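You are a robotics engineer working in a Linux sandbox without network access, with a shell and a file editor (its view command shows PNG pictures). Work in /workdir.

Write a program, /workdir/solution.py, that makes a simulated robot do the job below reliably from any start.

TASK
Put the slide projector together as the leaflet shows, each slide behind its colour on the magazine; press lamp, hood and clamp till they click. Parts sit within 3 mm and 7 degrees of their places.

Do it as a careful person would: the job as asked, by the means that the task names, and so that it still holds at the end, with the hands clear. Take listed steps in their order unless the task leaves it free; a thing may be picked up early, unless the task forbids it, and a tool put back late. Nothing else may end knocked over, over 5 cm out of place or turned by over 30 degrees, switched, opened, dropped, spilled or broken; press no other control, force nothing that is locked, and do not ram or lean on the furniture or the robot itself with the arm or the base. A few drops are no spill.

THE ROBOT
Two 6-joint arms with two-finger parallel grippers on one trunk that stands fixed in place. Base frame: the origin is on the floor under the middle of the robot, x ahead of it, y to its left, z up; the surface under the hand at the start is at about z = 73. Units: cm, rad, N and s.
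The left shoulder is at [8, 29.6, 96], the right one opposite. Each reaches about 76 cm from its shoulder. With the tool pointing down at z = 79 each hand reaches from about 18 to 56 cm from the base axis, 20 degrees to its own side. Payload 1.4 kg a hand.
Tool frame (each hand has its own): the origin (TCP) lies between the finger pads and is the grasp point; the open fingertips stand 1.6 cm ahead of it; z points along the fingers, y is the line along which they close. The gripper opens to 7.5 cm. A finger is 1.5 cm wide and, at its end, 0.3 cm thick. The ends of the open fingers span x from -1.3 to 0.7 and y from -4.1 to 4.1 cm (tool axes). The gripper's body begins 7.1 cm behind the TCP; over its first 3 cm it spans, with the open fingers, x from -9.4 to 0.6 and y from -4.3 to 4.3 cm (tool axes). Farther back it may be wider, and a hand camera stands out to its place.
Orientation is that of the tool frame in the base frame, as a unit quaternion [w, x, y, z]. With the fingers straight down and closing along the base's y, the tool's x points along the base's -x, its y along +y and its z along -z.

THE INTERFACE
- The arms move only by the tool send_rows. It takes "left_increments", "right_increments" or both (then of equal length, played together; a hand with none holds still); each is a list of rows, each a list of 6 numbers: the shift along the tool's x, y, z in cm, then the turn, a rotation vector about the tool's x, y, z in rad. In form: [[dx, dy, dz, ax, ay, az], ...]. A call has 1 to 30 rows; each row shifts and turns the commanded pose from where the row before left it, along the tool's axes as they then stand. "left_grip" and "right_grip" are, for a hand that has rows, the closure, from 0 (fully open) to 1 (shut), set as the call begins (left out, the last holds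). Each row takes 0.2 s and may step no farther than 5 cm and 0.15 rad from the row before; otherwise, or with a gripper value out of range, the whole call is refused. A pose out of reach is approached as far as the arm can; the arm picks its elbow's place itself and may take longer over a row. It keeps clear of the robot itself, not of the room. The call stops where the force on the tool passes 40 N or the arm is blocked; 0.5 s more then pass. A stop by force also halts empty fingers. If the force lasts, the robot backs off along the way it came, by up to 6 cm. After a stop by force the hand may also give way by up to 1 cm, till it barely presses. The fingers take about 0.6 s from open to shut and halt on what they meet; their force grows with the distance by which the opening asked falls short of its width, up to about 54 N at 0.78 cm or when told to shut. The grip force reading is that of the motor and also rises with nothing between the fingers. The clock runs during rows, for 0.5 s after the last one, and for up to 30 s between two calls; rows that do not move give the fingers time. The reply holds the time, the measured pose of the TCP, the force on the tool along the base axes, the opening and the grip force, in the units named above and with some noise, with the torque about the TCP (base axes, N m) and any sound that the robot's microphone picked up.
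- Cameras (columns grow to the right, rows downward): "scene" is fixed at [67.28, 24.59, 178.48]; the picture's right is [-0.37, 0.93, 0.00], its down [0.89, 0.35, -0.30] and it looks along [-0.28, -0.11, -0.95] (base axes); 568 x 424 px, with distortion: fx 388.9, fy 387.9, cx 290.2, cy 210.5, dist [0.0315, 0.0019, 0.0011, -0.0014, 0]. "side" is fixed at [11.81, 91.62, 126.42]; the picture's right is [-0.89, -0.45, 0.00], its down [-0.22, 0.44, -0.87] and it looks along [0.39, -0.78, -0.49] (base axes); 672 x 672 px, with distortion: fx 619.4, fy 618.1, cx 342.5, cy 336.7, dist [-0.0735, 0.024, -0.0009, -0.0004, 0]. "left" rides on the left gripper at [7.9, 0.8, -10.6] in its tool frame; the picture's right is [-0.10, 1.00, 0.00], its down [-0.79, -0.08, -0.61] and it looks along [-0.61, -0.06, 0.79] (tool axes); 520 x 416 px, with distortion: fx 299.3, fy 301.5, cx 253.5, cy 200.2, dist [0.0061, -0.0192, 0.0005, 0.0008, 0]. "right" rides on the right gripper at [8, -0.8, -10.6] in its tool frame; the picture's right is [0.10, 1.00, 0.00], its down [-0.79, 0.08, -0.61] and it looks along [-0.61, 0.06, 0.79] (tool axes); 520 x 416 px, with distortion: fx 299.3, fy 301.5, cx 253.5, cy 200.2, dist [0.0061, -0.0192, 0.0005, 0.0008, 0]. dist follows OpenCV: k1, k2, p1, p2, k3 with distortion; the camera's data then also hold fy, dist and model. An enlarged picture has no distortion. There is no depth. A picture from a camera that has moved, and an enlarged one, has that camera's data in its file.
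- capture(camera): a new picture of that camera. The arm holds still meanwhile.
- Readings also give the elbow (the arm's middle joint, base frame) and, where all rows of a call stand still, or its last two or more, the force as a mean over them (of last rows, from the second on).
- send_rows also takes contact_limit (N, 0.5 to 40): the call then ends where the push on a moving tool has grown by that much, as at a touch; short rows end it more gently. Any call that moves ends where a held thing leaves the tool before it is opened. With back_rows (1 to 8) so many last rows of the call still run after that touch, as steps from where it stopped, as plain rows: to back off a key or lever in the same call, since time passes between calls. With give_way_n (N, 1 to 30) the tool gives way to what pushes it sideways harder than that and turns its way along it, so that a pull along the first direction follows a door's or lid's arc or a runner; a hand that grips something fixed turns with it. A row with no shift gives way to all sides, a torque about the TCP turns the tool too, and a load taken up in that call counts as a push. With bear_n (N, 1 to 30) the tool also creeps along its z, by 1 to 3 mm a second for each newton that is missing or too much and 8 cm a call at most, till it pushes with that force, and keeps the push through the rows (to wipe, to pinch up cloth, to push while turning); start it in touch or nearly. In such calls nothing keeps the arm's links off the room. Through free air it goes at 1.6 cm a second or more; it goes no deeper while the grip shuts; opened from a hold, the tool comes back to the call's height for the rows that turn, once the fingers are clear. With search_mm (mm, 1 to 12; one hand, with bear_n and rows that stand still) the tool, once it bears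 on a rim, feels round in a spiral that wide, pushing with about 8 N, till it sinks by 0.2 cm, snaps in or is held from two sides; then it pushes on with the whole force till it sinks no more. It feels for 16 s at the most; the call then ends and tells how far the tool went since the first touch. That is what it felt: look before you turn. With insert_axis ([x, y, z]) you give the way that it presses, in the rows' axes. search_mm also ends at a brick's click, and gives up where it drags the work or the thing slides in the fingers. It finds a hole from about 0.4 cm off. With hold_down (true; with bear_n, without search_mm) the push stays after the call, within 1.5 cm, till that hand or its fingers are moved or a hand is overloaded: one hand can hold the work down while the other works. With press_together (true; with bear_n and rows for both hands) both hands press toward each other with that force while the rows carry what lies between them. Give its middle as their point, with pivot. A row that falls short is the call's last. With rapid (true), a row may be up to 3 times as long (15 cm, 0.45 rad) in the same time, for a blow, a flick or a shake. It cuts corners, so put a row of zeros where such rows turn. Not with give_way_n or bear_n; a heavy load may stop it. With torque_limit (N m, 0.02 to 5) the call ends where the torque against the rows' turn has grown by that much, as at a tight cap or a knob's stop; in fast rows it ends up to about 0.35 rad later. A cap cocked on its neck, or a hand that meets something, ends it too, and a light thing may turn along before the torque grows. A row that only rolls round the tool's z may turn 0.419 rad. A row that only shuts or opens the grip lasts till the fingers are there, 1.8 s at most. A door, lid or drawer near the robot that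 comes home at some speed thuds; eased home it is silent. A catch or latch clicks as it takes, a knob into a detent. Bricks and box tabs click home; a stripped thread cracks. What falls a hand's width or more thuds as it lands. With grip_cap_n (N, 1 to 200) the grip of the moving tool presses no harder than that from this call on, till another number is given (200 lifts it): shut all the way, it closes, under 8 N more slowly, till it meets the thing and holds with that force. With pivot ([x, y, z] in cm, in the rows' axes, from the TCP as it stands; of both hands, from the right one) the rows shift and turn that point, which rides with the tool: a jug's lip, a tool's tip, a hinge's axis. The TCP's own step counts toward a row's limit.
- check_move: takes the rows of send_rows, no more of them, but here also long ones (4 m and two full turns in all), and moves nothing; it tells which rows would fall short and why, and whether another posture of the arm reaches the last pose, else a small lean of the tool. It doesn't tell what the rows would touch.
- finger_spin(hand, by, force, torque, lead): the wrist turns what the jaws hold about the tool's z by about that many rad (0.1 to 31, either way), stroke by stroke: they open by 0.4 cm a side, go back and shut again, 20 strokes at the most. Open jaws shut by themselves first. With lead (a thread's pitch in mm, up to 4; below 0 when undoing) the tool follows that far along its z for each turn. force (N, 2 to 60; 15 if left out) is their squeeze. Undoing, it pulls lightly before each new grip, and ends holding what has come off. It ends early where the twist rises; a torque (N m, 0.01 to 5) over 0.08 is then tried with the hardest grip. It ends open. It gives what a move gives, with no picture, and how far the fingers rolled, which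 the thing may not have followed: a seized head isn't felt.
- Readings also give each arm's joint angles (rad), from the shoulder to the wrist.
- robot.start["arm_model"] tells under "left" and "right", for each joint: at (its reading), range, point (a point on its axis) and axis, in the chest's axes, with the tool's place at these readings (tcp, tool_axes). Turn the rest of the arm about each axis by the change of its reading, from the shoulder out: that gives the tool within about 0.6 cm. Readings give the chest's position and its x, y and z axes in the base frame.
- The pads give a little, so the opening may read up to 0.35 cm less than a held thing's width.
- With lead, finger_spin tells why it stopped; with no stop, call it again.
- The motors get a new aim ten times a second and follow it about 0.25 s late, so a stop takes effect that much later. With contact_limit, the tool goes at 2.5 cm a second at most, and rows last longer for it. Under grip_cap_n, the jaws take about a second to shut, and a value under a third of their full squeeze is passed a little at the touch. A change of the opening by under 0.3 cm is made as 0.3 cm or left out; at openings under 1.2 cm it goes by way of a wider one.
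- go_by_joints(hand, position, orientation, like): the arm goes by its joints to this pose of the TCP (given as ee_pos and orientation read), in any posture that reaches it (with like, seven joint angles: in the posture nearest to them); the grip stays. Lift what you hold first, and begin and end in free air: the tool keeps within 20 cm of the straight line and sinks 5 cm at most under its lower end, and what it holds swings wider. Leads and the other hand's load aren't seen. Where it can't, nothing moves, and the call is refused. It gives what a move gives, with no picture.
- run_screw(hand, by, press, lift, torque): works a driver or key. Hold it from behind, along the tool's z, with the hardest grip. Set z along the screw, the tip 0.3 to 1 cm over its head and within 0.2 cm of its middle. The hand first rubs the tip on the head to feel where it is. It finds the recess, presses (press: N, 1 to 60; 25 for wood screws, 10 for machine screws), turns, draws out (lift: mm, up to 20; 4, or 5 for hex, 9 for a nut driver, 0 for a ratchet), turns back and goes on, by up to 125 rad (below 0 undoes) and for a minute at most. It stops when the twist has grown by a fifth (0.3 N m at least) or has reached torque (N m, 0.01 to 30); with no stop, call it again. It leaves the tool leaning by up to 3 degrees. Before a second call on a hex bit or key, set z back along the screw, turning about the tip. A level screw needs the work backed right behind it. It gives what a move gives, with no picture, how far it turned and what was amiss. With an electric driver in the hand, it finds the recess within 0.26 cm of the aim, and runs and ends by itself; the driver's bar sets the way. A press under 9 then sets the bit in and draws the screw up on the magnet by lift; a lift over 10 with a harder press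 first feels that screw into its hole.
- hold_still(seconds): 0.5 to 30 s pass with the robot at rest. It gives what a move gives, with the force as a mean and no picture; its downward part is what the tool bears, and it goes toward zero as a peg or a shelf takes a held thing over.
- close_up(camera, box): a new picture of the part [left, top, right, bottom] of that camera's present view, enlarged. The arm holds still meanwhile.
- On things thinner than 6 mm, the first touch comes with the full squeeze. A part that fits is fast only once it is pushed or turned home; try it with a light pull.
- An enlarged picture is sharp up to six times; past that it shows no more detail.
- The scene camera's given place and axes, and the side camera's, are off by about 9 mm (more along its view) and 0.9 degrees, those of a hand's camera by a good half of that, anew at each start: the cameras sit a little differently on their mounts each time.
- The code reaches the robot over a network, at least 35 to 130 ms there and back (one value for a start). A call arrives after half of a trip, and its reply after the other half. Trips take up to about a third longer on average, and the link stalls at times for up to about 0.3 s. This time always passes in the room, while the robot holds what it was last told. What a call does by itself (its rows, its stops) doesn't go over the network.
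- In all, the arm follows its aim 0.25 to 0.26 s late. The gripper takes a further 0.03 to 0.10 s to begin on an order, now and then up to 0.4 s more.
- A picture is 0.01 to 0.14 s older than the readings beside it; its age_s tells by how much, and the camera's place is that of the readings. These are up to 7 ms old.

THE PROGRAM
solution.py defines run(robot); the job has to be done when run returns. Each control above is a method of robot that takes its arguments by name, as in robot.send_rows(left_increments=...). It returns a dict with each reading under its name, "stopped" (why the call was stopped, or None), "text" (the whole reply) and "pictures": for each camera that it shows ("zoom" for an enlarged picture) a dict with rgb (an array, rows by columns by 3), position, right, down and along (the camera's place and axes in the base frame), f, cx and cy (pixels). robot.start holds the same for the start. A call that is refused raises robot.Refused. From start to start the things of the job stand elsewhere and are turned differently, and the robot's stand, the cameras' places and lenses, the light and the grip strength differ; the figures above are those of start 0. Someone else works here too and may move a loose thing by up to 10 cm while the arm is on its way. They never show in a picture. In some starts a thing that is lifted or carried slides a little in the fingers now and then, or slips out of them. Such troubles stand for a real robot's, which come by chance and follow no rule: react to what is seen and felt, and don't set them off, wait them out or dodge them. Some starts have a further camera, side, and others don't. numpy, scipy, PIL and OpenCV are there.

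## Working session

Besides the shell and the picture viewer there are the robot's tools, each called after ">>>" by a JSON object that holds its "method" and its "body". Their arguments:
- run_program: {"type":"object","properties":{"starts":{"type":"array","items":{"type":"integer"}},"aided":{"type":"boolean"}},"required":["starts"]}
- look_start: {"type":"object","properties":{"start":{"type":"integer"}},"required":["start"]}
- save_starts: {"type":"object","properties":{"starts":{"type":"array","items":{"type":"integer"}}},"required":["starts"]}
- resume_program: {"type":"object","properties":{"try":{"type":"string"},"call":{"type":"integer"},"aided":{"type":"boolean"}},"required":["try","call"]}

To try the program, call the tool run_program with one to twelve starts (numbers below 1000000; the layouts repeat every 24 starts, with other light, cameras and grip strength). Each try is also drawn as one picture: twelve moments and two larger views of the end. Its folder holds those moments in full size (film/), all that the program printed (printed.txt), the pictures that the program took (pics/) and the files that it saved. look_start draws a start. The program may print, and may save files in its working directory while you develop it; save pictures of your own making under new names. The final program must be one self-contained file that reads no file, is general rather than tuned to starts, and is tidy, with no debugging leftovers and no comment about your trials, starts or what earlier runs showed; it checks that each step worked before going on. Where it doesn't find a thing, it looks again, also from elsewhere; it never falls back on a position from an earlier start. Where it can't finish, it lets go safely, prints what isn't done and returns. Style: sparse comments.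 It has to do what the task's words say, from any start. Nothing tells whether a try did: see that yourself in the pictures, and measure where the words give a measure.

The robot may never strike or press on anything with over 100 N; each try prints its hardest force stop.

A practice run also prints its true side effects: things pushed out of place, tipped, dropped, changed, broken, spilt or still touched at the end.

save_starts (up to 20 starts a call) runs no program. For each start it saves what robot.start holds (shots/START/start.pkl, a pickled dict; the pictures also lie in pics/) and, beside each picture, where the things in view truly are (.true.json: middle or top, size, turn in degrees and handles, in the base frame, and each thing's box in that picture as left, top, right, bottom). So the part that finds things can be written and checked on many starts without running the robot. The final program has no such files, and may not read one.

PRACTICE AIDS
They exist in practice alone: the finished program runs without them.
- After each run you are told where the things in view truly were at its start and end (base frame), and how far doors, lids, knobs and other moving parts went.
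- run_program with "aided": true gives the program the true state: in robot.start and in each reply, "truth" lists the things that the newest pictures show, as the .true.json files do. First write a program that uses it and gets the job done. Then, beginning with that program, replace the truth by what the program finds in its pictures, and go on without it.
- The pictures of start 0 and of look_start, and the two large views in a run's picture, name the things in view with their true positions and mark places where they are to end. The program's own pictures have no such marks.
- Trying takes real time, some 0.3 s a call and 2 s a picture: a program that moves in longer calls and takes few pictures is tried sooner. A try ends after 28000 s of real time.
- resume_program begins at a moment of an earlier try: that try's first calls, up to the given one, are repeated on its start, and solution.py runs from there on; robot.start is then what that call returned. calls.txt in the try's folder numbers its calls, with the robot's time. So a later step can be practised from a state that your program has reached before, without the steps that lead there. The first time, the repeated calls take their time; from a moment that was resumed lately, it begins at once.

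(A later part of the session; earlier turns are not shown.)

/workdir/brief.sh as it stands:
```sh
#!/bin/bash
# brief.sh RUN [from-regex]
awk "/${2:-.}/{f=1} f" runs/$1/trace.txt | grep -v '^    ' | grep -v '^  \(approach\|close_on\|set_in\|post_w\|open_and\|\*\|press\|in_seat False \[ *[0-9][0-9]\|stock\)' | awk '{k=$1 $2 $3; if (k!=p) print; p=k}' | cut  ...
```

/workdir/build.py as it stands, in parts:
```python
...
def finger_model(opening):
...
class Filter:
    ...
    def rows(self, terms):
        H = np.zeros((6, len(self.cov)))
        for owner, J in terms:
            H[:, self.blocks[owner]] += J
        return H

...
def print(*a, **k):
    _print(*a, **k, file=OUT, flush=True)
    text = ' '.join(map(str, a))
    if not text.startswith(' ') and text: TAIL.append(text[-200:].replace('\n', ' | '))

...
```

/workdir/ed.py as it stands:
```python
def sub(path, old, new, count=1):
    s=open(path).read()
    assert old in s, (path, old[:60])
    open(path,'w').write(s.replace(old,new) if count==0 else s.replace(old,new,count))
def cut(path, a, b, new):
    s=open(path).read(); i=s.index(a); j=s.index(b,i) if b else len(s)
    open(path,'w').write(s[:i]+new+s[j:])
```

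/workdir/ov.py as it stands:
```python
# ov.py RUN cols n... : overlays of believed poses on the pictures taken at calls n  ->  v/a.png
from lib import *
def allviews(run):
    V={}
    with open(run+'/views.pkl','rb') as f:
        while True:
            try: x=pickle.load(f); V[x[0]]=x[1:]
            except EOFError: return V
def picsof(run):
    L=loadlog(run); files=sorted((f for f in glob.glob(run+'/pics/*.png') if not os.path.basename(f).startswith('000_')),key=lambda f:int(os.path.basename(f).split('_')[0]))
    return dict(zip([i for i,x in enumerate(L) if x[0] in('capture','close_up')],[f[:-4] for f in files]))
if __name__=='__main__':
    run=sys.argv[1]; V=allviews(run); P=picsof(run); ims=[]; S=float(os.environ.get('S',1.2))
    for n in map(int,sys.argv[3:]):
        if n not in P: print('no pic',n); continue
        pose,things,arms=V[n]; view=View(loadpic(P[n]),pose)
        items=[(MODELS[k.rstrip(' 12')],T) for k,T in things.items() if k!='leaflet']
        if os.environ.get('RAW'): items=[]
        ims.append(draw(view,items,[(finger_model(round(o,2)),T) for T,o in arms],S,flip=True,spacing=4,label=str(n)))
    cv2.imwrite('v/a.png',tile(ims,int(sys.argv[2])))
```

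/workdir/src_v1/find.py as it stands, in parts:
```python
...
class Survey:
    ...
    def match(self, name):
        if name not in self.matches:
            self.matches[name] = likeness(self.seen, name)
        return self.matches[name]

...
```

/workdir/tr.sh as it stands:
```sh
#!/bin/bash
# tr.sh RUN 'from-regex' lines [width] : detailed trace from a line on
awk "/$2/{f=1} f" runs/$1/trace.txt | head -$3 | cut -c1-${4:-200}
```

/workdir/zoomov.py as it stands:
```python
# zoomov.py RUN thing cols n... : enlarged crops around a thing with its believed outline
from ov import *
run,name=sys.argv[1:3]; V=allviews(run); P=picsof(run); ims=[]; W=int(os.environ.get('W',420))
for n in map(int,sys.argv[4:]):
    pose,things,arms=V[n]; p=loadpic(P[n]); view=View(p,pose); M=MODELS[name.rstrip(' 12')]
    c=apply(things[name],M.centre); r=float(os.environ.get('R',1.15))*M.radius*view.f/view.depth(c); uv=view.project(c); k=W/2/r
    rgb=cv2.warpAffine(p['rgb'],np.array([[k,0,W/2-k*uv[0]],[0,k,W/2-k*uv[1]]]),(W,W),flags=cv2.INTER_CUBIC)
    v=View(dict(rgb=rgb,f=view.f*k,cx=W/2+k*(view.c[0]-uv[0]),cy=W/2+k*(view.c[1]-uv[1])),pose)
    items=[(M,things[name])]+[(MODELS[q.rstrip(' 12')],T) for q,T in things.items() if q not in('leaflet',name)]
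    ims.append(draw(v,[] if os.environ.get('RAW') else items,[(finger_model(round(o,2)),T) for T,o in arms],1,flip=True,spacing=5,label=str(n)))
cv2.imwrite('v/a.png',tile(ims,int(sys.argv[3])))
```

View /workdir/v/a.png

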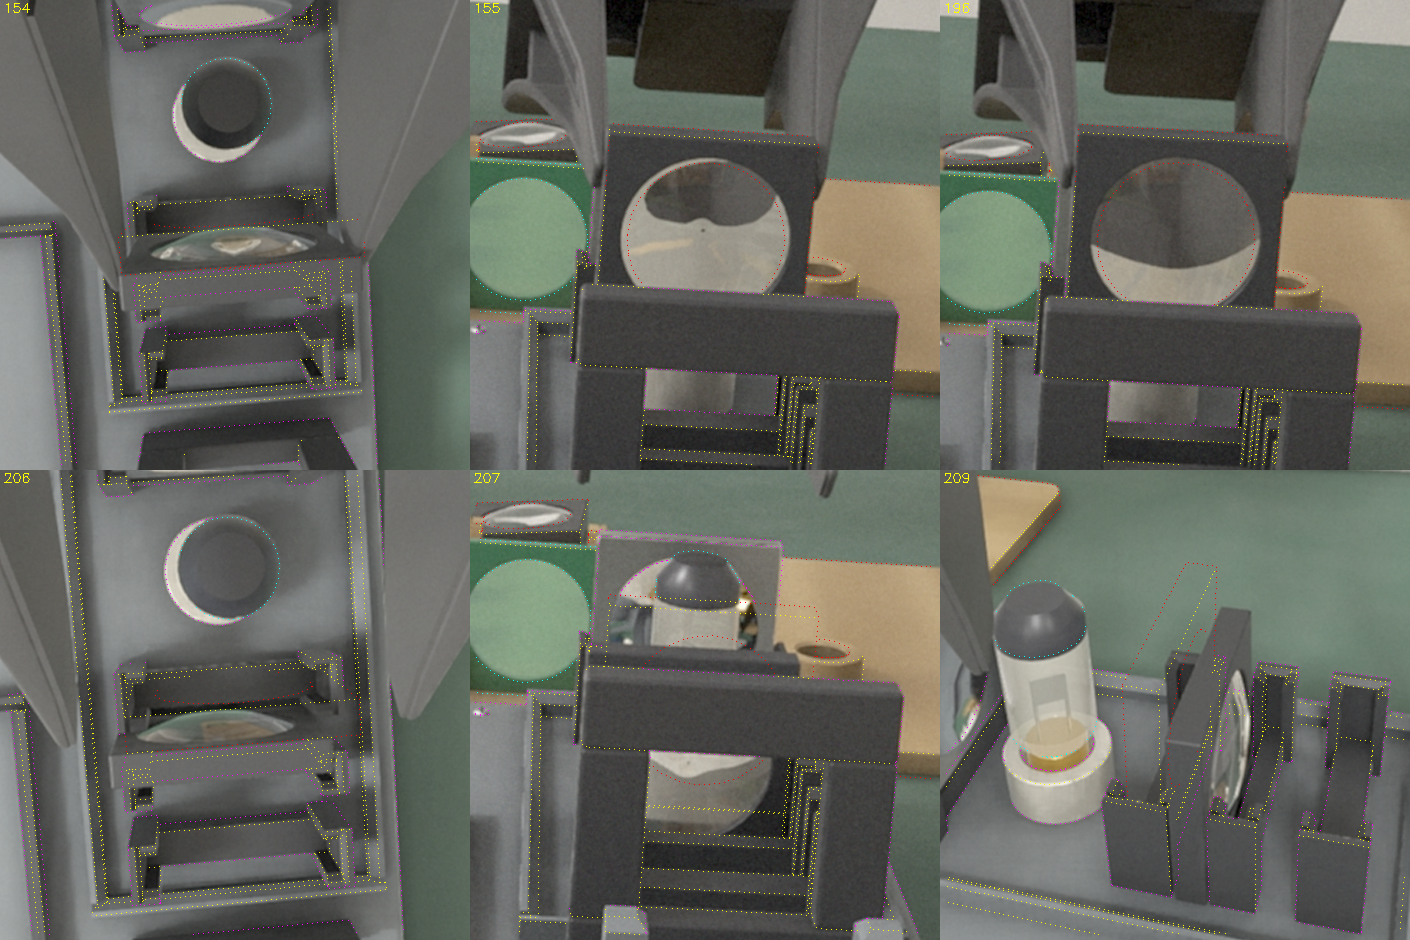

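```bash
cd /workdir; cat > tt.sh <<'EOF'
#!/bin/bash
# tt.sh RUN 'from-regex' lines : compact detailed trace
./tr.sh $1 "$2" $3 400 | grep -v 'feel left' | sed 's/  */ /g; s/ [a-z ]*[?!]* [0-9.]*\/[0-9]*\/c[0-9]* d=[0-9.,]*;//g' | cut -c1-${4:-150}
EOF
chmod +x tt.sh; ./tt.sh 030_start110 '== clamp' 130
```

```text
 == clamp (call 338, t=713.6)
 in_seat False [ 41.88 -5.96 119.07] [ 18.08 -38.63 1.14]
 plan_pick R g=300 w=5.38 cost=10.40 skew=24 tilts 44>45 via [ 65. -36. 73.8] up [0. 0. 1.] 5.0s
 approach (call 338)
 plan_pick R g=300 w=5.38 cost=10.40 skew=24 tilts 44>45 via [ 65. -36. 73.8] up [0. 0. 1.] 4.9s
 #339 t=728.4 r n=20 [62.95, -36.69, 86.52] F[-0.9, -0.2, 0.2] op=7.49/0.0 
 #340 t=731.8 r n=13 [59.88, -38.77, 81.84] F[-5.3, 0.8, 0.1] op=7.49/0.0 
 @341 *clamp 0.65/265/c2 d=0.06,0.5
 plan_pick R g=300 w=5.38 cost=9.94 skew=24 tilts 44>45 via [ 65. -36. 73.8] up [0. 0. 1.] 4.7s
 close_on (call 341)
 #342 t=739.8 r n=13 [63.07, -37.38, 86.29] F[-3.5, -0.8, 0.5] op=7.49/0.0 
 #343 t=744.4 r n=20 [64.7, -37.83, 78.72] F[1.3, 0.1, -0.4] op=7.49/0.1 
 @344 r *clamp 0.65/130/c15 d=0.88,1.9
 #345 t=749.5 r n=22 [64.87, -39.58, 75.31] F[-0.1, 0.0, -0.5] op=7.49/0.1 
 #346 t=753.0 r n=14 [65.01, -39.54, 75.5] F[-5.2, -1.1, 1.0] op=7.49/0.0 
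 #347 t=754.7 r n=2 [64.96, -39.62, 75.57] F[-0.5, 0.5, 0.2] op=5.35/26.7 
 #348 t=755.9 r n=3 [64.83, -39.53, 77.2] F[0.9, 0.2, -0.9] op=5.35/27.1 
 #349 t=758.2 r n=9 [63.21, -39.43, 87.25] F[1.9, -1.0, -0.7] op=5.35/26.7 
 @350 r *clamp 0.82/105/c6 d=0.71,9.5
 plan_place R g=0 w=5.35 cost=4.98 skew=0 tilts 0>46 via [ 59. -36. 73.8] up [0. 0. 1.] 1.1s
 set_in (call 350)
 #351 t=764.5 r n=22 [58.13, -37.04, 89.14] F[-0.6, 0.4, 0.2] op=5.35/26.2 
 post_witness (call 351)
 #352 t=767.7 l n=13 [45.62, -7.15, 95.26] F[-0.5, -0.3, 0.4] op=7.46/0.1 
 @353 *clamp 0.73/135/c1 d=0.10,0.3
 @354 *clamp 0.57/193/c16 d=0.47,0.8
 #355 t=770.2 r n=7 [58.48, -37.02, 80.54] F[0.5, 0.2, 0.3] op=5.35/26.5 
 #356 t=773.9 r n=16 [58.17, -36.97, 79.02] F[-0.8, 0.8, 0.0] op=5.35/26.4 
 @357 *clamp 0.64/110/c6 d=0.06,0.2
 @358 *clamp 0.55/203/c5 d=0.13,0.3
 #359 t=777.4 r n=12 [58.44, -37.16, 78.04] F[0.4, 0.4, 0.6] op=5.35/26.1 
 open_and_leave (call 359)
 #360 t=778.2 r n=1 [58.48, -36.99, 78.13] F[2.1, -0.1, -0.9] op=5.35/26.1 
 #361 t=779.6 r n=2 [58.46, -37.13, 78.1] F[0.5, 0.2, -0.9] op=6.05/0.0 
 #362 t=783.1 r n=15 [57.84, -37.6, 79.74] F[-3.3, 1.2, 1.0] op=6.05/0.0 
 #363 t=785.3 r n=8 [56.7, -38.2, 88.2] F[0.5, 0.6, -0.6] op=6.05/0.1 
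 in_seat False [36.95 -4.62 64.65] [ 11.77 -32.81 0.63]
 plan_pick R g=211 w=5.38 cost=4.94 skew=0 tilts 23>23 via [ 57. -36. 73.8] up [0. 0. 1.] 1.1s
 approach (call 363)
 plan_pick R g=211 w=5.38 cost=4.94 skew=0 tilts 23>23 via [ 57. -36. 73.8] up [0. 0. 1.] 1.1s
 #364 t=793.5 r n=27 [58.14, -38.29, 86.27] F[4.2, -2.0, -0.4] op=6.36/0.0 
 @365 *clamp 0.56/172/c4 d=0.26,1.8
 plan_pick R g=211 w=5.38 cost=4.40 skew=0 tilts 22>23 via [ 57. -36. 73.8] up [0. 0. 1.] 1.1s
 close_on (call 365)
 #366 t=799.5 r n=20 [58.55, -37.46, 79.62] F[-1.2, -0.5, 0.7] op=6.36/0.1 
 @367 *clamp 0.56/197/c1 d=0.06,0.4
 #368 t=804.5 r n=21 [58.79, -36.94, 76.64] F[2.7, -0.6, -1.2] op=6.36/0.1 
 #369 t=806.0 r n=2 [58.81, -37.05, 76.73] F[0.2, -0.5, -0.2] op=5.16/26.4 
 #370 t=807.2 r n=3 [58.68, -37.05, 78.32] F[-0.9, -0.3, -0.7] op=5.16/26.7 
 #371 t=809.4 r n=8 [58.8, -37.19, 87.57] F[-4.6, 0.3, -0.9] op=5.16/26.2 
 @372 *clamp 0.68/185/c3 d=0.16,2.4
 plan_place R g=0 w=5.16 cost=4.51 skew=0 tilts 0>22 via [ 57. -36. 73.8] up [0. 0. 1.] 1.0s
 set_in (call 372)
 #373 t=812.0 r n=3 [56.54, -37.19, 87.89] F[2.0, -0.9, -0.3] op=5.16/26.5 
 post_witness (call 373)
 @374 *clamp 0.65/221/c1 d=0.01,0.4
 @375 *clamp 0.54/189/c6 d=0.26,0.3
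 #376 t=814.5 r n=7 [56.61, -37.14, 79.05] F[0.0, 0.1, 0.6] op=5.16/25.8 
 #377 t=818.0 r n=15 [56.63, -37.12, 77.84] F[0.7, 0.0, 0.0] op=5.16/26.8 
 @378 *clamp 0.61/189/c1 d=0.02,0.0
 @379 *clamp 0.49/169/c7 d=0.09,0.3
 #380 t=821.7 r n=13 [56.66, -37.07, 76.73] F[-0.6, -0.3, 2.0] op=5.16/26.5 
 open_and_leave (call 380)
 #381 t=822.5 r n=1 [56.69, -37.04, 76.9] F[-1.3, -0.1, -0.2] op=5.16/26.9 
 #382 t=823.6 r n=2 [56.76, -37.05, 76.93] F[-1.2, 0.0, 0.2] op=5.76/0.2 
 #383 t=827.4 r n=16 [56.46, -37.29, 78.43] F[0.8, 0.6, -0.7] op=5.76/0.0 
 #384 t=829.4 r n=7 [56.13, -37.74, 85.9] F[-0.3, -0.5, 0.1] op=5.76/0.1 
 in_seat False [36.92 -4.37 64.41] [ 9.8 -32.89 0.88]
 plan_pick R g=3001 w=2.46 cost=3.98 skew=0 tilts 45>45 1.0s
 approach (call 384)
 plan_pick R g=3001 w=2.46 cost=3.98 skew=0 tilts 45>45 0.9s
 #385 t=835.1 r n=16 [53.07, -33.8, 85.8] F[-2.3, -0.4, -0.4] op=3.96/0.1 
 @386 *clamp 0.63/164/c5 d=0.21,4.8
 plan_pick R g=3001 w=2.46 cost=3.13 skew=0 tilts 44>45 0.1s
 close_on (call 386)
 #387 t=840.0 r n=20 [54.17, -33.7, 80.85] F[-0.2, 0.5, 0.0] op=3.48/0.0 
 @388 *clamp 0.80/72/c2 d=0.06,0.6
 #389 t=845.1 r n=21 [55.06, -34.41, 78.3] F[-1.4, 0.1, 0.4] op=3.48/0.1 
 #390 t=846.6 r n=2 [55.06, -34.44, 78.31] F[0.9, 1.1, -0.3] op=2.4/32.4 
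 #391 t=847.8 r n=3 [54.88, -34.37, 80.0] F[0.3, -1.2, -0.9] op=2.4/32.1 
 #392 t=850.0 r n=8 [54.7, -34.29, 88.48] F[-1.4, 0.4, -1.3] op=2.4/31.7 
 @393 *clamp 0.85/83/c1 d=0.12,0.3
 plan_place R g=0 w=2.40 cost=1.37 skew=0 tilts 0>45 0.0s
 set_in (call 393)
 #394 t=856.7 l n=29 [13.85, 60.57, 101.29] F[0.7, 0.1, 1.0] op=7.46/0.1 
 #395 t=862.6 r n=27 [57.86, -2.41, 89.41] F[-2.1, -1.0, -0.3] op=2.4/31.9 
 post_witness (call 395)
 #396 t=867.3 l n=20 [33.32, 14.09, 105.5] F[-0.3, -0.3, -0.8] op=7.46/0.1 
 @397 *clamp 0.73/92/c0 d=0.00,0.1
 @398 *clamp 0.55/215/c7 d=0.17,0.5
 #399 t=869.2 r n=4 [58.97, -2.15, 86.56] F[-2.1, -0.8, 0.1] op=2.4/31.9 
 #400 t=872.9 r n=16 [58.77, -1.96, 85.03] F[0.8, 0.1, 0.3] op=2.4/31.0 
 @401 *clamp 0.75/89/c1 d=0.01,0.1
 @402 *clamp 0.56/209/c3 d=0.03,0.2
 #403 t=876.9 r n=14 [59.1, -2.17, 85.45] F[-2.1, -1.1, 0.1] op=2.4/31.5 
 #404 t=880.3 r n=14 [58.97, -1.94, 85.46] F[2.9, 0.9, -1.2] op=2.4/32.3 
 #405 t=884.0 r n=16 [58.9, -1.99, 83.49] F[-1.4, -0.3, -0.2] op=2.4/31.9 
 #406 t=886.8 r n=11 [58.9, -1.83, 82.9] F[-0.3, 0.9, 1.2] op=2.4/31.9 
 open_and_leave (call 406)
 #407 t=887.5 r n=1 [58.95, -1.85, 83.06] F[-2.4, -0.7, -1.1] op=2.4/32.0 
 #408 t=888.7 r n=2 [58.94, -1.79, 82.97] F[0.2, -1.0, -0.7] op=3.1/0.1 
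 #409 t=892.3 r n=15 [59.05, -2.49, 84.84] F[-5.1, -1.2, -0.1] op=3.1/0.1 
 #410 t=893.7 r n=4 [58.77, -3.78, 87.01] F[-0.1, 0.1, -0.8] op=3.1/0.1 
 @411 *clamp 0.68/125/c0 d=0.07,1.1
 @412 *clamp 0.70/121/c3 d=1.22,1.8
 #413 t=897.5 r n=13 [48.39, -5.21, 93.51] F[-0.2, 1.3, 0.0] op=7.49/0.1 
 @414 *clamp 0.66/149/c13 d=1.04,1.8
 in_seat True [ 0.16 -0. 1.15] [8.54 4.03 5.25]
 press
 #415 t=902.4 l n=20 [13.64, 60.37, 101.4] F[0.2, 0.2, 0.2] op=7.46/0.1 
 #416 t=906.6 r n=18 [58.71, 1.25, 87.97] F[-1.2, 0.1, -0.4] op=3.0/0.1 
 @417 *clamp 0.62/113/c2 d=0.07,0.1
 #418 t=910.6 r n=16 [58.85, 1.05, 85.07] F[-1.9, -1.1, -0.3] op=0.0/33.2 
 @419 *clamp 0.56/99/c1 d=0.04,0.1
 #420 t=914.1 r n=14 [58.76, 1.09, 84.75] F[0.5, 0.1, 0.1] op=0.0/33.7 
 #421 t=917.1 r n=12 [58.92, 1.03, 84.21] F[-3.9, -1.6, 4.4] op=0.0/33.8 
 #422 t=918.9 r n=6 [59.1, 1.04, 83.96] F[-3.7, -1.9, 8.7] op=0.0/33.3 
 #423 t=920.4 r n=5 [59.15, 0.98, 83.8] F[-2.1, -1.9, 15.0] op=0.0/33.5 
 #424 t=923.4 r n=12 [59.05, 1.04, 83.63] F[-1.9, -1.9, 18.3] op=0.0/33.5 
 #425 t=926.8 r n=14 [58.87, 0.95, 83.22] F[-3.6, -2.6, 22.7] op=0.0/34.3 
 #426 t=931.3 r n=20 [59.18, 0.96, 83.31] F[-4.5, -3.5, 21.4] op=0.0/33.7 
 #427 t=937.9 r n=30 [60.87, 0.85, 82.67] F[0.8, 0.0, 17.4] op=0.0/33.7 
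 #428 t=938.6 r n=1 [60.74, 0.97, 82.56] F[-0.3, -0.8, 18.9] op=0.0/33.2 
 #429 t=945.2 r n=30 [60.99, 0.43, 82.4] F[-4.5, 0.8, 20.0] op=0.0/33.7 
 #430 t=948.2 r n=12 [60.86, 1.04, 82.66] F[-2.8, -0.6, 19.3] op=0.0/33.7 
 #431 t=952.7 r n=20 [60.6, 0.92, 81.56] F[-2.0, -1.8, 26.4] op=0.0/33.8 
```

```bash
cd /workdir && export OMP_NUM_THREADS=1 && ./tt.sh 030_start110 '#431 ' 60 120 | grep -v '^ #4[4-5]' ; W=470 R=2.2 python zoomov.py runs/030_start110 clamp 3 402 411 412 414 419 $(awk '/#431 /{f=1} f&&/@[0-9]+ /{print substr($1,2); exit}' runs/030_start110/trace.txt)
```

```text
 #431 t=952.7 r n=20 [60.6, 0.92, 81.56] F[-2.0, -1.8, 26.4] op=0.0/33.8 
 #432 t=958.7 r n=27 [60.63, 0.88, 81.53] F[-4.1, -2.2, 26.3] op=0.0/33.6 
 #433 t=965.4 r n=30 [60.86, 0.41, 81.46] F[-3.3, 2.6, 27.4] op=0.0/33.1 
 #434 t=968.1 r n=11 [60.66, 0.91, 81.51] F[-3.9, -1.8, 26.4] op=0.0/33.5 
 #435 t=975.2 r n=30 [62.05, 1.75, 84.3] F[-4.5, -2.1, 1.8] op=0.0/32.8 stopped in row 30 (right hand): the arm was bloc
 #436 t=976.0 r n=1 [61.75, 1.55, 83.61] F[-2.3, -2.5, 2.9] op=0.0/33.8 stops so far: 1
 #437 t=977.8 r n=6 [58.94, 0.83, 86.29] F[-0.3, -0.7, 1.0] op=3.0/0.1 stops so far: 1
no click clamp
 press
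 #438 t=978.5 r n=1 [58.5, 0.66, 86.41] F[-3.3, -2.9, 1.0] op=3.0/0.0 stops so far: 1
 @439 *clamp!! 0.27/123/c7 d=0.00,0.0
 @441 *clamp 0.62/100/c5 d=0.07,0.3
no click clamp
 plan_pick L g=992 w=5.38 cost=2.22 skew=0 tilts 30>30 0.1s
 approach (call 453)
 plan_pick L g=992 w=5.38 cost=2.22 skew=0 tilts 30>30 0.1s
the right arm was held up
 stock @465
 *slide tra 0.76/578/c0 d=0.02,0.0
 *optics tr 0.75/517/c0 d=0.01,0.0
 *projector 0.57/610/c0 d=0.00,0.0
found missing []
 #466 t=1032.6 l n=25 [45.97, 2.66, 94.01] F[0.8, 0.1, 1.7] op=7.46/0.0 stops so far: 2, the hardest at 40 N
 @467 *clamp!! 0.14/145/c1 d=0.00,0.0
 #468 t=1035.2 l n=8 [49.01, 8.99, 93.85] F[-0.4, 0.2, 0.1] op=7.46/0.0 stops so far: 2, the hardest at 40 N
 @469 *clamp!! 0.10/152/c1 d=0.00,0.0
 #470 t=1040.4 r n=21 [42.36, -14.88, 102.38] F[-1.7, 0.0, -0.1] op=7.46/0.1 stops so far: 2, the hardest at 40 N
 @471 *clamp!! 0.10/167/c2 d=0.00,0.0
 @472 *clamp!! 0.08/65/c0 d=0.00,0.0
the clamp is not where it was
 #473 t=1046.1 l n=23 [13.65, 60.13, 101.33] F[0.2, -0.3, 0.1] op=7.46/0.2 stops so far: 2, the hardest at 40 N
 #474 t=1050.9 r n=21 [13.48, -60.67, 101.26] F[-0.6, 0.8, -1.2] op=7.46/0.0 stops so far: 2, the hardest at 40 N
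 stock @484
 *slide tra 0.76/584/c0 d=0.01,0.0
 *optics tr 0.75/515/c0 d=0.00,0.0
 *projector 0.58/627/c0 d=0.00,0.0
found clamp[55.9 -3.1 77.8] missing []
 in_seat False [ 5.07 -2.34 67.78] [ 5.73 -0.32 2.91]
 plan_pick R g=299 w=5.38 cost=7.89 skew=24 tilts 52>53 via [53. 16. 73.] up [0. 0. 1.] 7.4s
 approach (call 484)
 plan_pick R g=299 w=5.38 cost=7.89 skew=24 tilts 52>53 via [53. 16. 73.] up [0. 0. 1.] 7.5s
 #485 t=1074.3 r n=27 [55.63, -6.87, 85.58] F[-4.1, -1.2, -0.3] op=7.46/0.1 stops so far: 2, the hardest at 40 N
 @486 *clamp!! 0.16/263/c8 d=0.00,0.0
 #487 t=1078.0 r n=13 [44.09, -8.31, 91.34] F[-0.8, -0.3, -0.3] op=7.46/0.0 stops so far: 2, the hardest at 40 N
 @488 *clamp!! 0.19/159/c10 d=0.00,0.0
```

View /workdir/v/a.png

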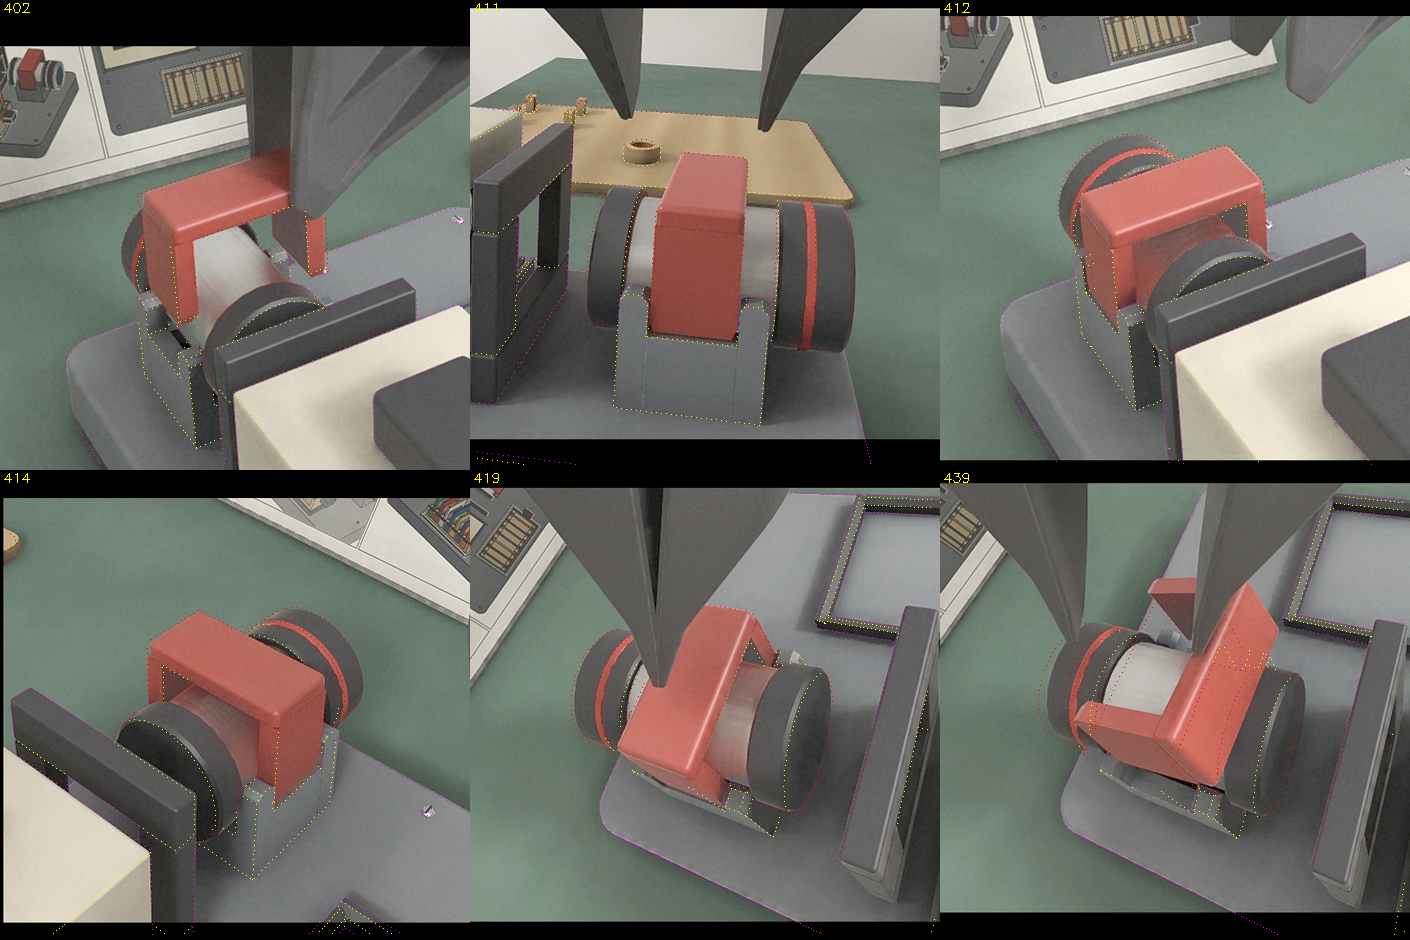

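```bash
cd /workdir; cat > t30.py <<'EOF'
import glob,re,os,sys,numpy as np
for r in sorted(sum((glob.glob(f'runs/{n}_*') for n in sys.argv[1:]),[])):
    if not os.path.exists(r+'/trace.txt'): continue
    out=[]; on=False
    for l in open(r+'/trace.txt'):
        if l.startswith(' == '): part=l.split()[1]
        if l.startswith('  press'): on,rows=True,[]
        m=re.match(r'\s+#(\d+) t=\S+ (.) n=(\d+) (\[.*?\]) F(\[.*?\])',l)
        if on and m: rows.append((int(m[1]),np.array(eval(m[4])),np.array(eval(m[5])),'snap' in l or 'click' in l))
        if on and ('clicked True' in l or l.startswith('no click')):
            on=False; k=[i for i,x in enumerate(rows) if x[2][2]>3.5]
            if not k: out.append(f'{part} none'); continue
            p0=rows[k[0]][1]; c=[i for i,x in enumerate(rows) if x[3]]
            walk=max(np.linalg.norm((rows[i][1]-p0)[:2]) for i in k)
            out.append(f'{part} '+(f'{c[0]-k[0]}:{rows[c[0]-1][2][2]:.0f}-{rows[c[0]][2][2]:.0f}N' if c else f'NO#{rows[0][0]} {max(x[2][2] for x in rows):.0f}N')+f' w{walk:.1f}')
    print(r[5:],' | '.join(out))
EOF
python t30.py 023 028 030
```

```text
023_start51 lamp 2:11-15N w0.1 | hood 4:18-22N w0.1 | clamp 4:18-20N w0.2
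023_start61 
023_start62 
023_start63 lamp 2:12-14N w0.1 | hood 3:18-22N w0.1 | clamp 2:11-13N w0.1
023_start64 lamp 3:13-19N w0.1 | hood 4:17-23N w0.3 | clamp 4:18-21N w0.2
023_start65 lamp 3:14-18N w0.1 | hood 4:18-22N w0.3 | clamp 3:14-19N w0.2
023_start66 lamp 1:6-10N w0.1
023_start67 
023_start68 lamp NO#110 33N w0.6 | lamp NO#127 33N w0.5 | lamp 5:23-26N w0.6 | hood 4:17-23N w0.4 | clamp 3:13-17N w0.2
023_start69 lamp 1:6-9N w0.1 | hood 4:19-24N w0.2 | clamp 3:14-18N w0.1
023_start70 lamp NO#88 35N w0.6 | lamp NO#104 34N w0.6 | lamp NO#145 36N w0.6 | lamp NO#161 35N w0.7 | lamp NO#202 36N w0.5 | lamp NO#218 35N w0.4 | lamp NO#258 36N w0.4 | lamp NO#274 34N w0.4 | lamp NO#314 35N w0.5 | lamp NO#330 22N w0.2 | lamp NO#368 35N w0.5 | lamp NO#384 35N w0.6 | lamp NO#424 35N w0.5 | lamp NO#440 36N w0.5 | lamp NO#482 36N w0.5 | lamp NO#498 36N w0.3 | lamp NO#539 35N w0.4 | lamp NO#555 36N w0.4 | lamp 3:14-19N w0.2
023_start71 lamp 8:36-2N w0.4
028_start77 lamp 5:24-23N w0.5 | hood 4:17-20N w0.4
028_start85 lamp 3:11-18N w0.4 | hood 3:15-18N w0.2 | clamp 4:17-20N w0.4
028_start86 lamp 2:12-15N w0.2 | hood 4:17-21N w0.3 | clamp 4:17-22N w0.5
028_start88 lamp 3:12-15N w0.2 | hood 4:17-21N w0.2 | clamp 3:13-18N w0.3
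028_start90 lamp 1:4-8N w0.1 | hood 3:16-23N w0.1
028_start91 lamp 4:16-22N w0.1 | hood NO#256 31N w0.8 | hood NO#278 31N w0.9 | hood 3:16-21N w0.2 | clamp 3:14-16N w0.3
028_start93 lamp 6:22-23N w0.5 | hood 3:14-18N w0.3 | clamp 2:13-16N w0.2
028_start94 lamp 5:22-23N w0.7
028_start95 lamp 3:14-18N w0.2 | hood 3:13-17N w0.3 | clamp 3:13-15N w0.2
030_start100 lamp 3:12-16N w0.2 | hood NO#247 30N w0.8 | hood NO#269 28N w0.8 | hood 4:15-19N w0.3 | clamp 3:13-18N w0.2
030_start101 lamp 3:13-18N w0.3 | hood 3:16-20N w0.3 | clamp 4:17-22N w0.4
030_start102 lamp 3:14-19N w0.3 | hood 4:17-22N w0.3 | clamp 3:11-17N w0.4
030_start103 lamp 2:13-14N w0.2 | hood 4:16-20N w0.1 | clamp 2:13-17N w0.2
030_start107 
030_start109 lamp 2:9-12N w0.2 | hood 4:16-21N w0.2 | clamp 3:14-17N w0.3
030_start110 lamp 3:13-16N w0.1 | hood 4:18-20N w0.2 | clamp NO#415 27N w2.2 | clamp NO#438 27N w0.6
030_start114 lamp 4:17-22N w0.3 | hood 4:16-21N w0.2 | clamp 3:13-17N w0.2
030_start115 lamp 2:11-14N w0.2 | hood 3:18-21N w0.2 | clamp 3:13-16N w0.2
030_start117 lamp 1:9-14N w0.1 | hood NO#272 32N w0.8 | hood NO#295 32N w0.8 | hood 4:17-21N w0.4 | clamp 4:15-19N w0.3
030_start118 lamp 2:9-15N w0.1 | hood 4:17-22N w0.3 | clamp 2:8-13N w0.1
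030_start119 
```

```bash
cd /workdir && export OMP_NUM_THREADS=1 && for r in 028_start91 030_start100 030_start117; do ./brief.sh $r | sed -n '/== hood/,/== lens/p' | grep -v 'shove\|found\|stroke'; done;  ./tt.sh 030_start100 '#247 ' 26 100; grep -h -A3 'clicked True\|no click' /dev/null; for r in runs/028_* runs/030_*; do awk '/ == clamp/{f=1} f&&/in_seat True/{printf "%s ", $0; n++; if(n==2){print ""; exit}}' $r/trace.txt; done | sed 's/in_seat True//g; s/  */ /g'
```

```text
 == hood (call 194, t=393.3)
  plan_pick L g=186 w=2.90 cost=4.15 skew=0 tilts 25>30 via [49.  40.  73.8] up [0. 0. 1.] 0.4s
  plan_place L g=0 w=2.97 cost=3.70 skew=0 tilts 0>30 via [49.  40.  73.8] up [0. 0. 1.] 0.3s
  plan_pick L g=55 w=2.90 cost=0.37 skew=0 tilts 23>23  0.0s
  plan_place L g=0 w=2.97 cost=0.09 skew=0 tilts 0>23  0.0s
  in_seat True [0.21 0.25 4.51] [-5.89  4.47  3.26]
no click hood
  plan_pick L g=55 w=2.90 cost=0.34 skew=0 tilts 23>22  0.1s
  plan_place L g=0 w=2.97 cost=0.07 skew=0 tilts 0>23  0.0s
  in_seat True [0.1  0.1  0.27] [-5.8   3.98  3.1 ]
  clicked True
  in_seat True [0.06 0.08 0.25] [-5.75  3.96  3.08]
 == lens (call 346, t=751.8)
 == hood (call 651, t=1337.0)
  in_seat True [0.08 0.03 0.45] [-5.81  3.98  3.03]
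 == lens (call 653, t=1337.0)
 == hood (call 210, t=420.2)
  plan_pick L g=204 w=2.90 cost=3.09 skew=0 tilts 60>60  0.1s
  plan_place L g=0 w=2.97 cost=1.03 skew=0 tilts 0>60  0.0s
  in_seat True [0.19 0.27 4.7 ] [-5.78  4.53  3.29]
no click hood
  plan_pick L g=60 w=2.90 cost=0.24 skew=0 tilts 9>7  0.0s
  plan_place L g=0 w=2.97 cost=0.01 skew=0 tilts 0>7  0.0s
  in_seat True [0.1  0.1  0.21] [-5.8   4.02  3.1 ]
  clicked True
  in_seat True [0.08 0.06 0.18] [-5.78  4.    3.06]
 == lens (call 336, t=730.0)
 == hood (call 629, t=1316.8)
  in_seat True [0.08 0.02 0.39] [-5.8   3.98  3.02]
 == lens (call 631, t=1316.8)
 == hood (call 221, t=449.7)
  plan_pick R g=231 w=2.90 cost=2.92 skew=0 tilts 59>60  0.0s
  plan_place R g=0 w=2.97 cost=0.75 skew=0 tilts 0>60  0.0s
  in_seat True [0.2  0.3  4.56] [-5.79  4.52  3.31]
no click hood
  plan_pick L g=57 w=2.90 cost=0.28 skew=0 tilts 16>15  0.0s
  plan_place L g=0 w=2.97 cost=0.05 skew=0 tilts 0>15  0.0s
  in_seat True [0.05 0.16 0.25] [-5.76  4.    3.16]
  clicked True
  in_seat True [0.05 0.12 0.36] [-5.74  3.95  3.12]
 == lens (call 365, t=800.9)
 == hood (call 704, t=1489.0)
  in_seat True [0.11 0.02 0.57] [-5.84  3.98  3.02]
 == lens (call 706, t=1489.0)
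 #247 t=505.0 l n=16 [49.19, 10.18, 88.65] F[1.5, -1.3, -0.4] op=2.94/0.0 
 @248 *hood 0.80/261/c0 d=0.00,0.1
 #249 t=508.9 l n=15 [49.24, 10.22, 87.4] F[-1.8, 0.6, -0.6] op=0.0/0.1 
 @250 *hood 0.82/266/c0 d=0.01,0.1
 #251 t=512.6 l n=14 [49.16, 10.13, 87.08] F[-0.7, 0.3, 0.0] op=0.0/0.0 
 #252 t=514.8 l n=7 [49.19, 10.3, 86.77] F[-2.1, 1.5, 3.7] op=0.0/0.6 
 #253 t=516.0 l n=3 [49.24, 10.39, 86.69] F[1.0, 0.0, 9.3] op=0.0/0.2 
 #254 t=517.4 l n=3 [49.21, 10.4, 86.54] F[-0.4, -0.1, 13.2] op=0.0/0.1 
 #255 t=519.8 l n=9 [49.17, 10.42, 86.43] F[-0.3, -1.9, 15.6] op=0.0/0.3 
 #256 t=522.6 l n=11 [49.14, 10.42, 86.34] F[-0.6, -0.4, 19.4] op=0.0/0.1 
 #257 t=526.8 l n=18 [49.12, 10.33, 86.32] F[-0.5, 1.6, 19.5] op=0.0/0.0 
 #258 t=532.8 l n=27 [49.14, 10.34, 86.32] F[-0.5, 0.9, 21.1] op=0.0/0.1 
 #259 t=539.5 l n=30 [49.29, 10.42, 86.36] F[-3.1, 0.0, 19.2] op=0.0/0.0 
 #260 t=541.2 l n=6 [49.14, 10.35, 86.3] F[-0.2, -0.3, 22.1] op=0.0/0.1 
 #261 t=545.1 l n=16 [48.96, 10.45, 85.79] F[-0.8, -0.5, 28.2] op=0.0/0.2 
 #262 t=550.7 l n=25 [48.82, 10.47, 85.5] F[-1.9, -0.9, 27.7] op=0.0/0.0 
 #263 t=557.3 l n=30 [48.93, 10.32, 85.74] F[-3.7, 1.1, 27.7] op=0.0/0.0 
 #264 t=559.5 l n=8 [48.84, 10.48, 85.49] F[-0.2, 0.3, 28.7] op=0.0/0.1 
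 #265 t=566.1 l n=30 [48.49, 10.01, 85.55] F[2.0, 5.7, 30.4] op=0.0/0.1 
 #266 t=570.9 l n=20 [48.79, 10.52, 85.5] F[-2.8, 0.4, 27.8] op=0.0/0.1 
 #267 t=573.3 l n=9 [49.07, 10.41, 86.79] F[-0.5, 0.7, 1.2] op=0.0/0.1 
 #268 t=574.7 l n=4 [48.95, 10.25, 89.91] F[-3.9, 1.5, -1.5] op=3.01/0.0 
no click hood
 press
 #269 t=575.7 l n=2 [49.18, 10.1, 89.16] F[0.3, 0.4, 0.5] op=3.01/0.0 
 @270 *hood 0.80/259/c1 d=0.05,0.1
 [0.12 0.03 0.94] [8.54 4. 5.28] [0.04 0.02 1.1 ] [8.47 4.02 5.27] 
 [0.11 0.01 0.68] [8.52 4.01 5.26] [ 0.07 -0.02 0.75] [8.47 3.99 5.23] 
 [0. 0.04 0.91] [8.39 3.98 5.29] [ 0.02 -0.04 0.74] [8.44 4.02 5.21] 
 [0.01 0.07 1.31] [8.4 3.97 5.32] [0.02 0.02 1.26] [8.4 3.96 5.27] 
 [0.04 0. 1.35] [8.42 3.98 5.25] [ 0.06 -0.12 1.24] [8.42 4.04 5.13] 
 [0.01 0.08 0.74] [8.39 3.99 5.33] [0.03 0.02 0.28] [8.4 3.97 5.27] 
 [ 0.01 -0.02 1.72] [8.42 4.02 5.23] [ 0.04 -0.03 1.06] [8.39 3.97 5.22] 
 [0.02 0.01 0.67] [8.4 3.99 5.26] [ 0.02 -0.02 0.3 ] [8.38 4. 5.23] 
 [ 0.02 -0.18 0.93] [8.41 3.97 5.07] [ 0.06 -0.1 1.1 ] [8.44 4. 5.15] 
 [0.17 0. 0.41] [8.57 3.99 5.25] [0.07 0.02 0.49] [8.47 4.02 5.27] 
 [0.09 0.13 0.77] [8.51 3.98 5.38] [0.05 0.08 0.64] [8.47 3.98 5.33] 
 [ 0.16 -0. 1.15] [8.54 4.03 5.25] [0.06 0.1 1.61] [8.29 3.96 5.35] [ 0.07 -0.1 0.82] [8.42 4.05 5.15] 
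 [0.01 0.07 0.4 ] [8.38 3.98 5.32] [0.03 0.01 0.53] [8.38 3.95 5.26] 
 [0.06 0. 1.41] [8.45 3.95 5.25] [ 0.04 -0.05 1.39] [8.44 3.96 5.2 ] 
 [0.04 0.03 0.58] [8.44 4.01 5.28] [ 0.03 -0.04 0.98] [8.41 3.98 5.21] 
```

```bash
cd /workdir && export OMP_NUM_THREADS=1 && cat zoomov.py; sed -n '/^def finger_model/,/^$/p' src/models.py
```

```text
# zoomov.py RUN thing cols n... : enlarged crops around a thing with its believed outline
from ov import *
run,name=sys.argv[1:3]; V=allviews(run); P=picsof(run); ims=[]; W=int(os.environ.get('W',420))
for n in map(int,sys.argv[4:]):
    pose,things,arms=V[n]; p=loadpic(P[n]); view=View(p,pose); M=MODELS[name.rstrip(' 12')]
    c=apply(things[name],M.centre); r=float(os.environ.get('R',1.15))*M.radius*view.f/view.depth(c); uv=view.project(c); k=W/2/r
    rgb=cv2.warpAffine(p['rgb'],np.array([[k,0,W/2-k*uv[0]],[0,k,W/2-k*uv[1]]]),(W,W),flags=cv2.INTER_CUBIC)
    v=View(dict(rgb=rgb,f=view.f*k,cx=W/2+k*(view.c[0]-uv[0]),cy=W/2+k*(view.c[1]-uv[1])),pose)
    items=[(M,things[name])]+[(MODELS[q.rstrip(' 12')],T) for q,T in things.items() if q not in('leaflet',name)]
    ims.append(draw(v,[] if os.environ.get('RAW') else items,[(finger_model(round(o,2)),T) for T,o in arms],1,flip=True,spacing=5,label=str(n)))
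cv2.imwrite('v/a.png',tile(ims,int(sys.argv[3])))
def finger_model(opening):
    out = [box(-9.4, 0.75, -max(opening / 2 + 2.4, 4.3), max(opening / 2 + 2.4, 4.3), -10, -6.2, 'finger', 'none'),
           lathe([(-30, 4.2), (-10, 3.6)], 'finger', 2, (-4.4, 0), 'none'), box(-1, 10.2, -2, 2, -14, -11, 'finger', 'none')]
    for s in SIGNS:
        rings = [[(x, s * (opening / 2 + y), z) for x, y in ((0.69, inner), (back, inner), (back, outer), (0.69, outer))] for z, back, inner, outer in FINGER]
        out += [Solid(rings[k:k + 2], 'finger', 'outline' if k < 3 else 'none') for k in range(4)]
    return Model(out)
```

```bash
cd /workdir && export OMP_NUM_THREADS=1 && python - <<'EOF'
from ed import *
sub('zoomov.py',"else items,[(finger_model(round(o,2)),T) for T,o in arms],","else items+[(finger_model(round(o,2)),T) for T,o in arms],[],")
EOF
W=470 R=1.6 python zoomov.py runs/030_start110 clamp 3 411 417 419; grep -n 'thing\|@' runs/030_start110/trace.txt | grep '@41[1-9]' | cut -c1-330
```

```text
574:    @411 r   projector 0.57/539/c2 d=0.36,0.5;   optics tr 0.70/235/c1 d=0.03,0.1;   hood 0.63/120/c1 d=0.01,0.1;  *clamp 0.68/125/c0 d=0.07,1.1
575:    @412 l   projector 0.60/348/c0 d=0.02,0.0;   hood 0.83/202/c1 d=0.02,0.1;  *clamp 0.70/121/c3 d=1.22,1.8
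577:    @414 r   projector 0.63/379/c1 d=0.25,0.3;   hood 0.82/94/c2 d=0.03,0.0;  *clamp 0.66/149/c13 d=1.04,1.8
582:    @417 r   projector 0.64/670/c1 d=0.08,0.2;  *clamp 0.62/113/c2 d=0.07,0.1
584:    @419 r   projector 0.65/760/c0 d=0.08,0.1;  *clamp 0.56/99/c1 d=0.04,0.1
```

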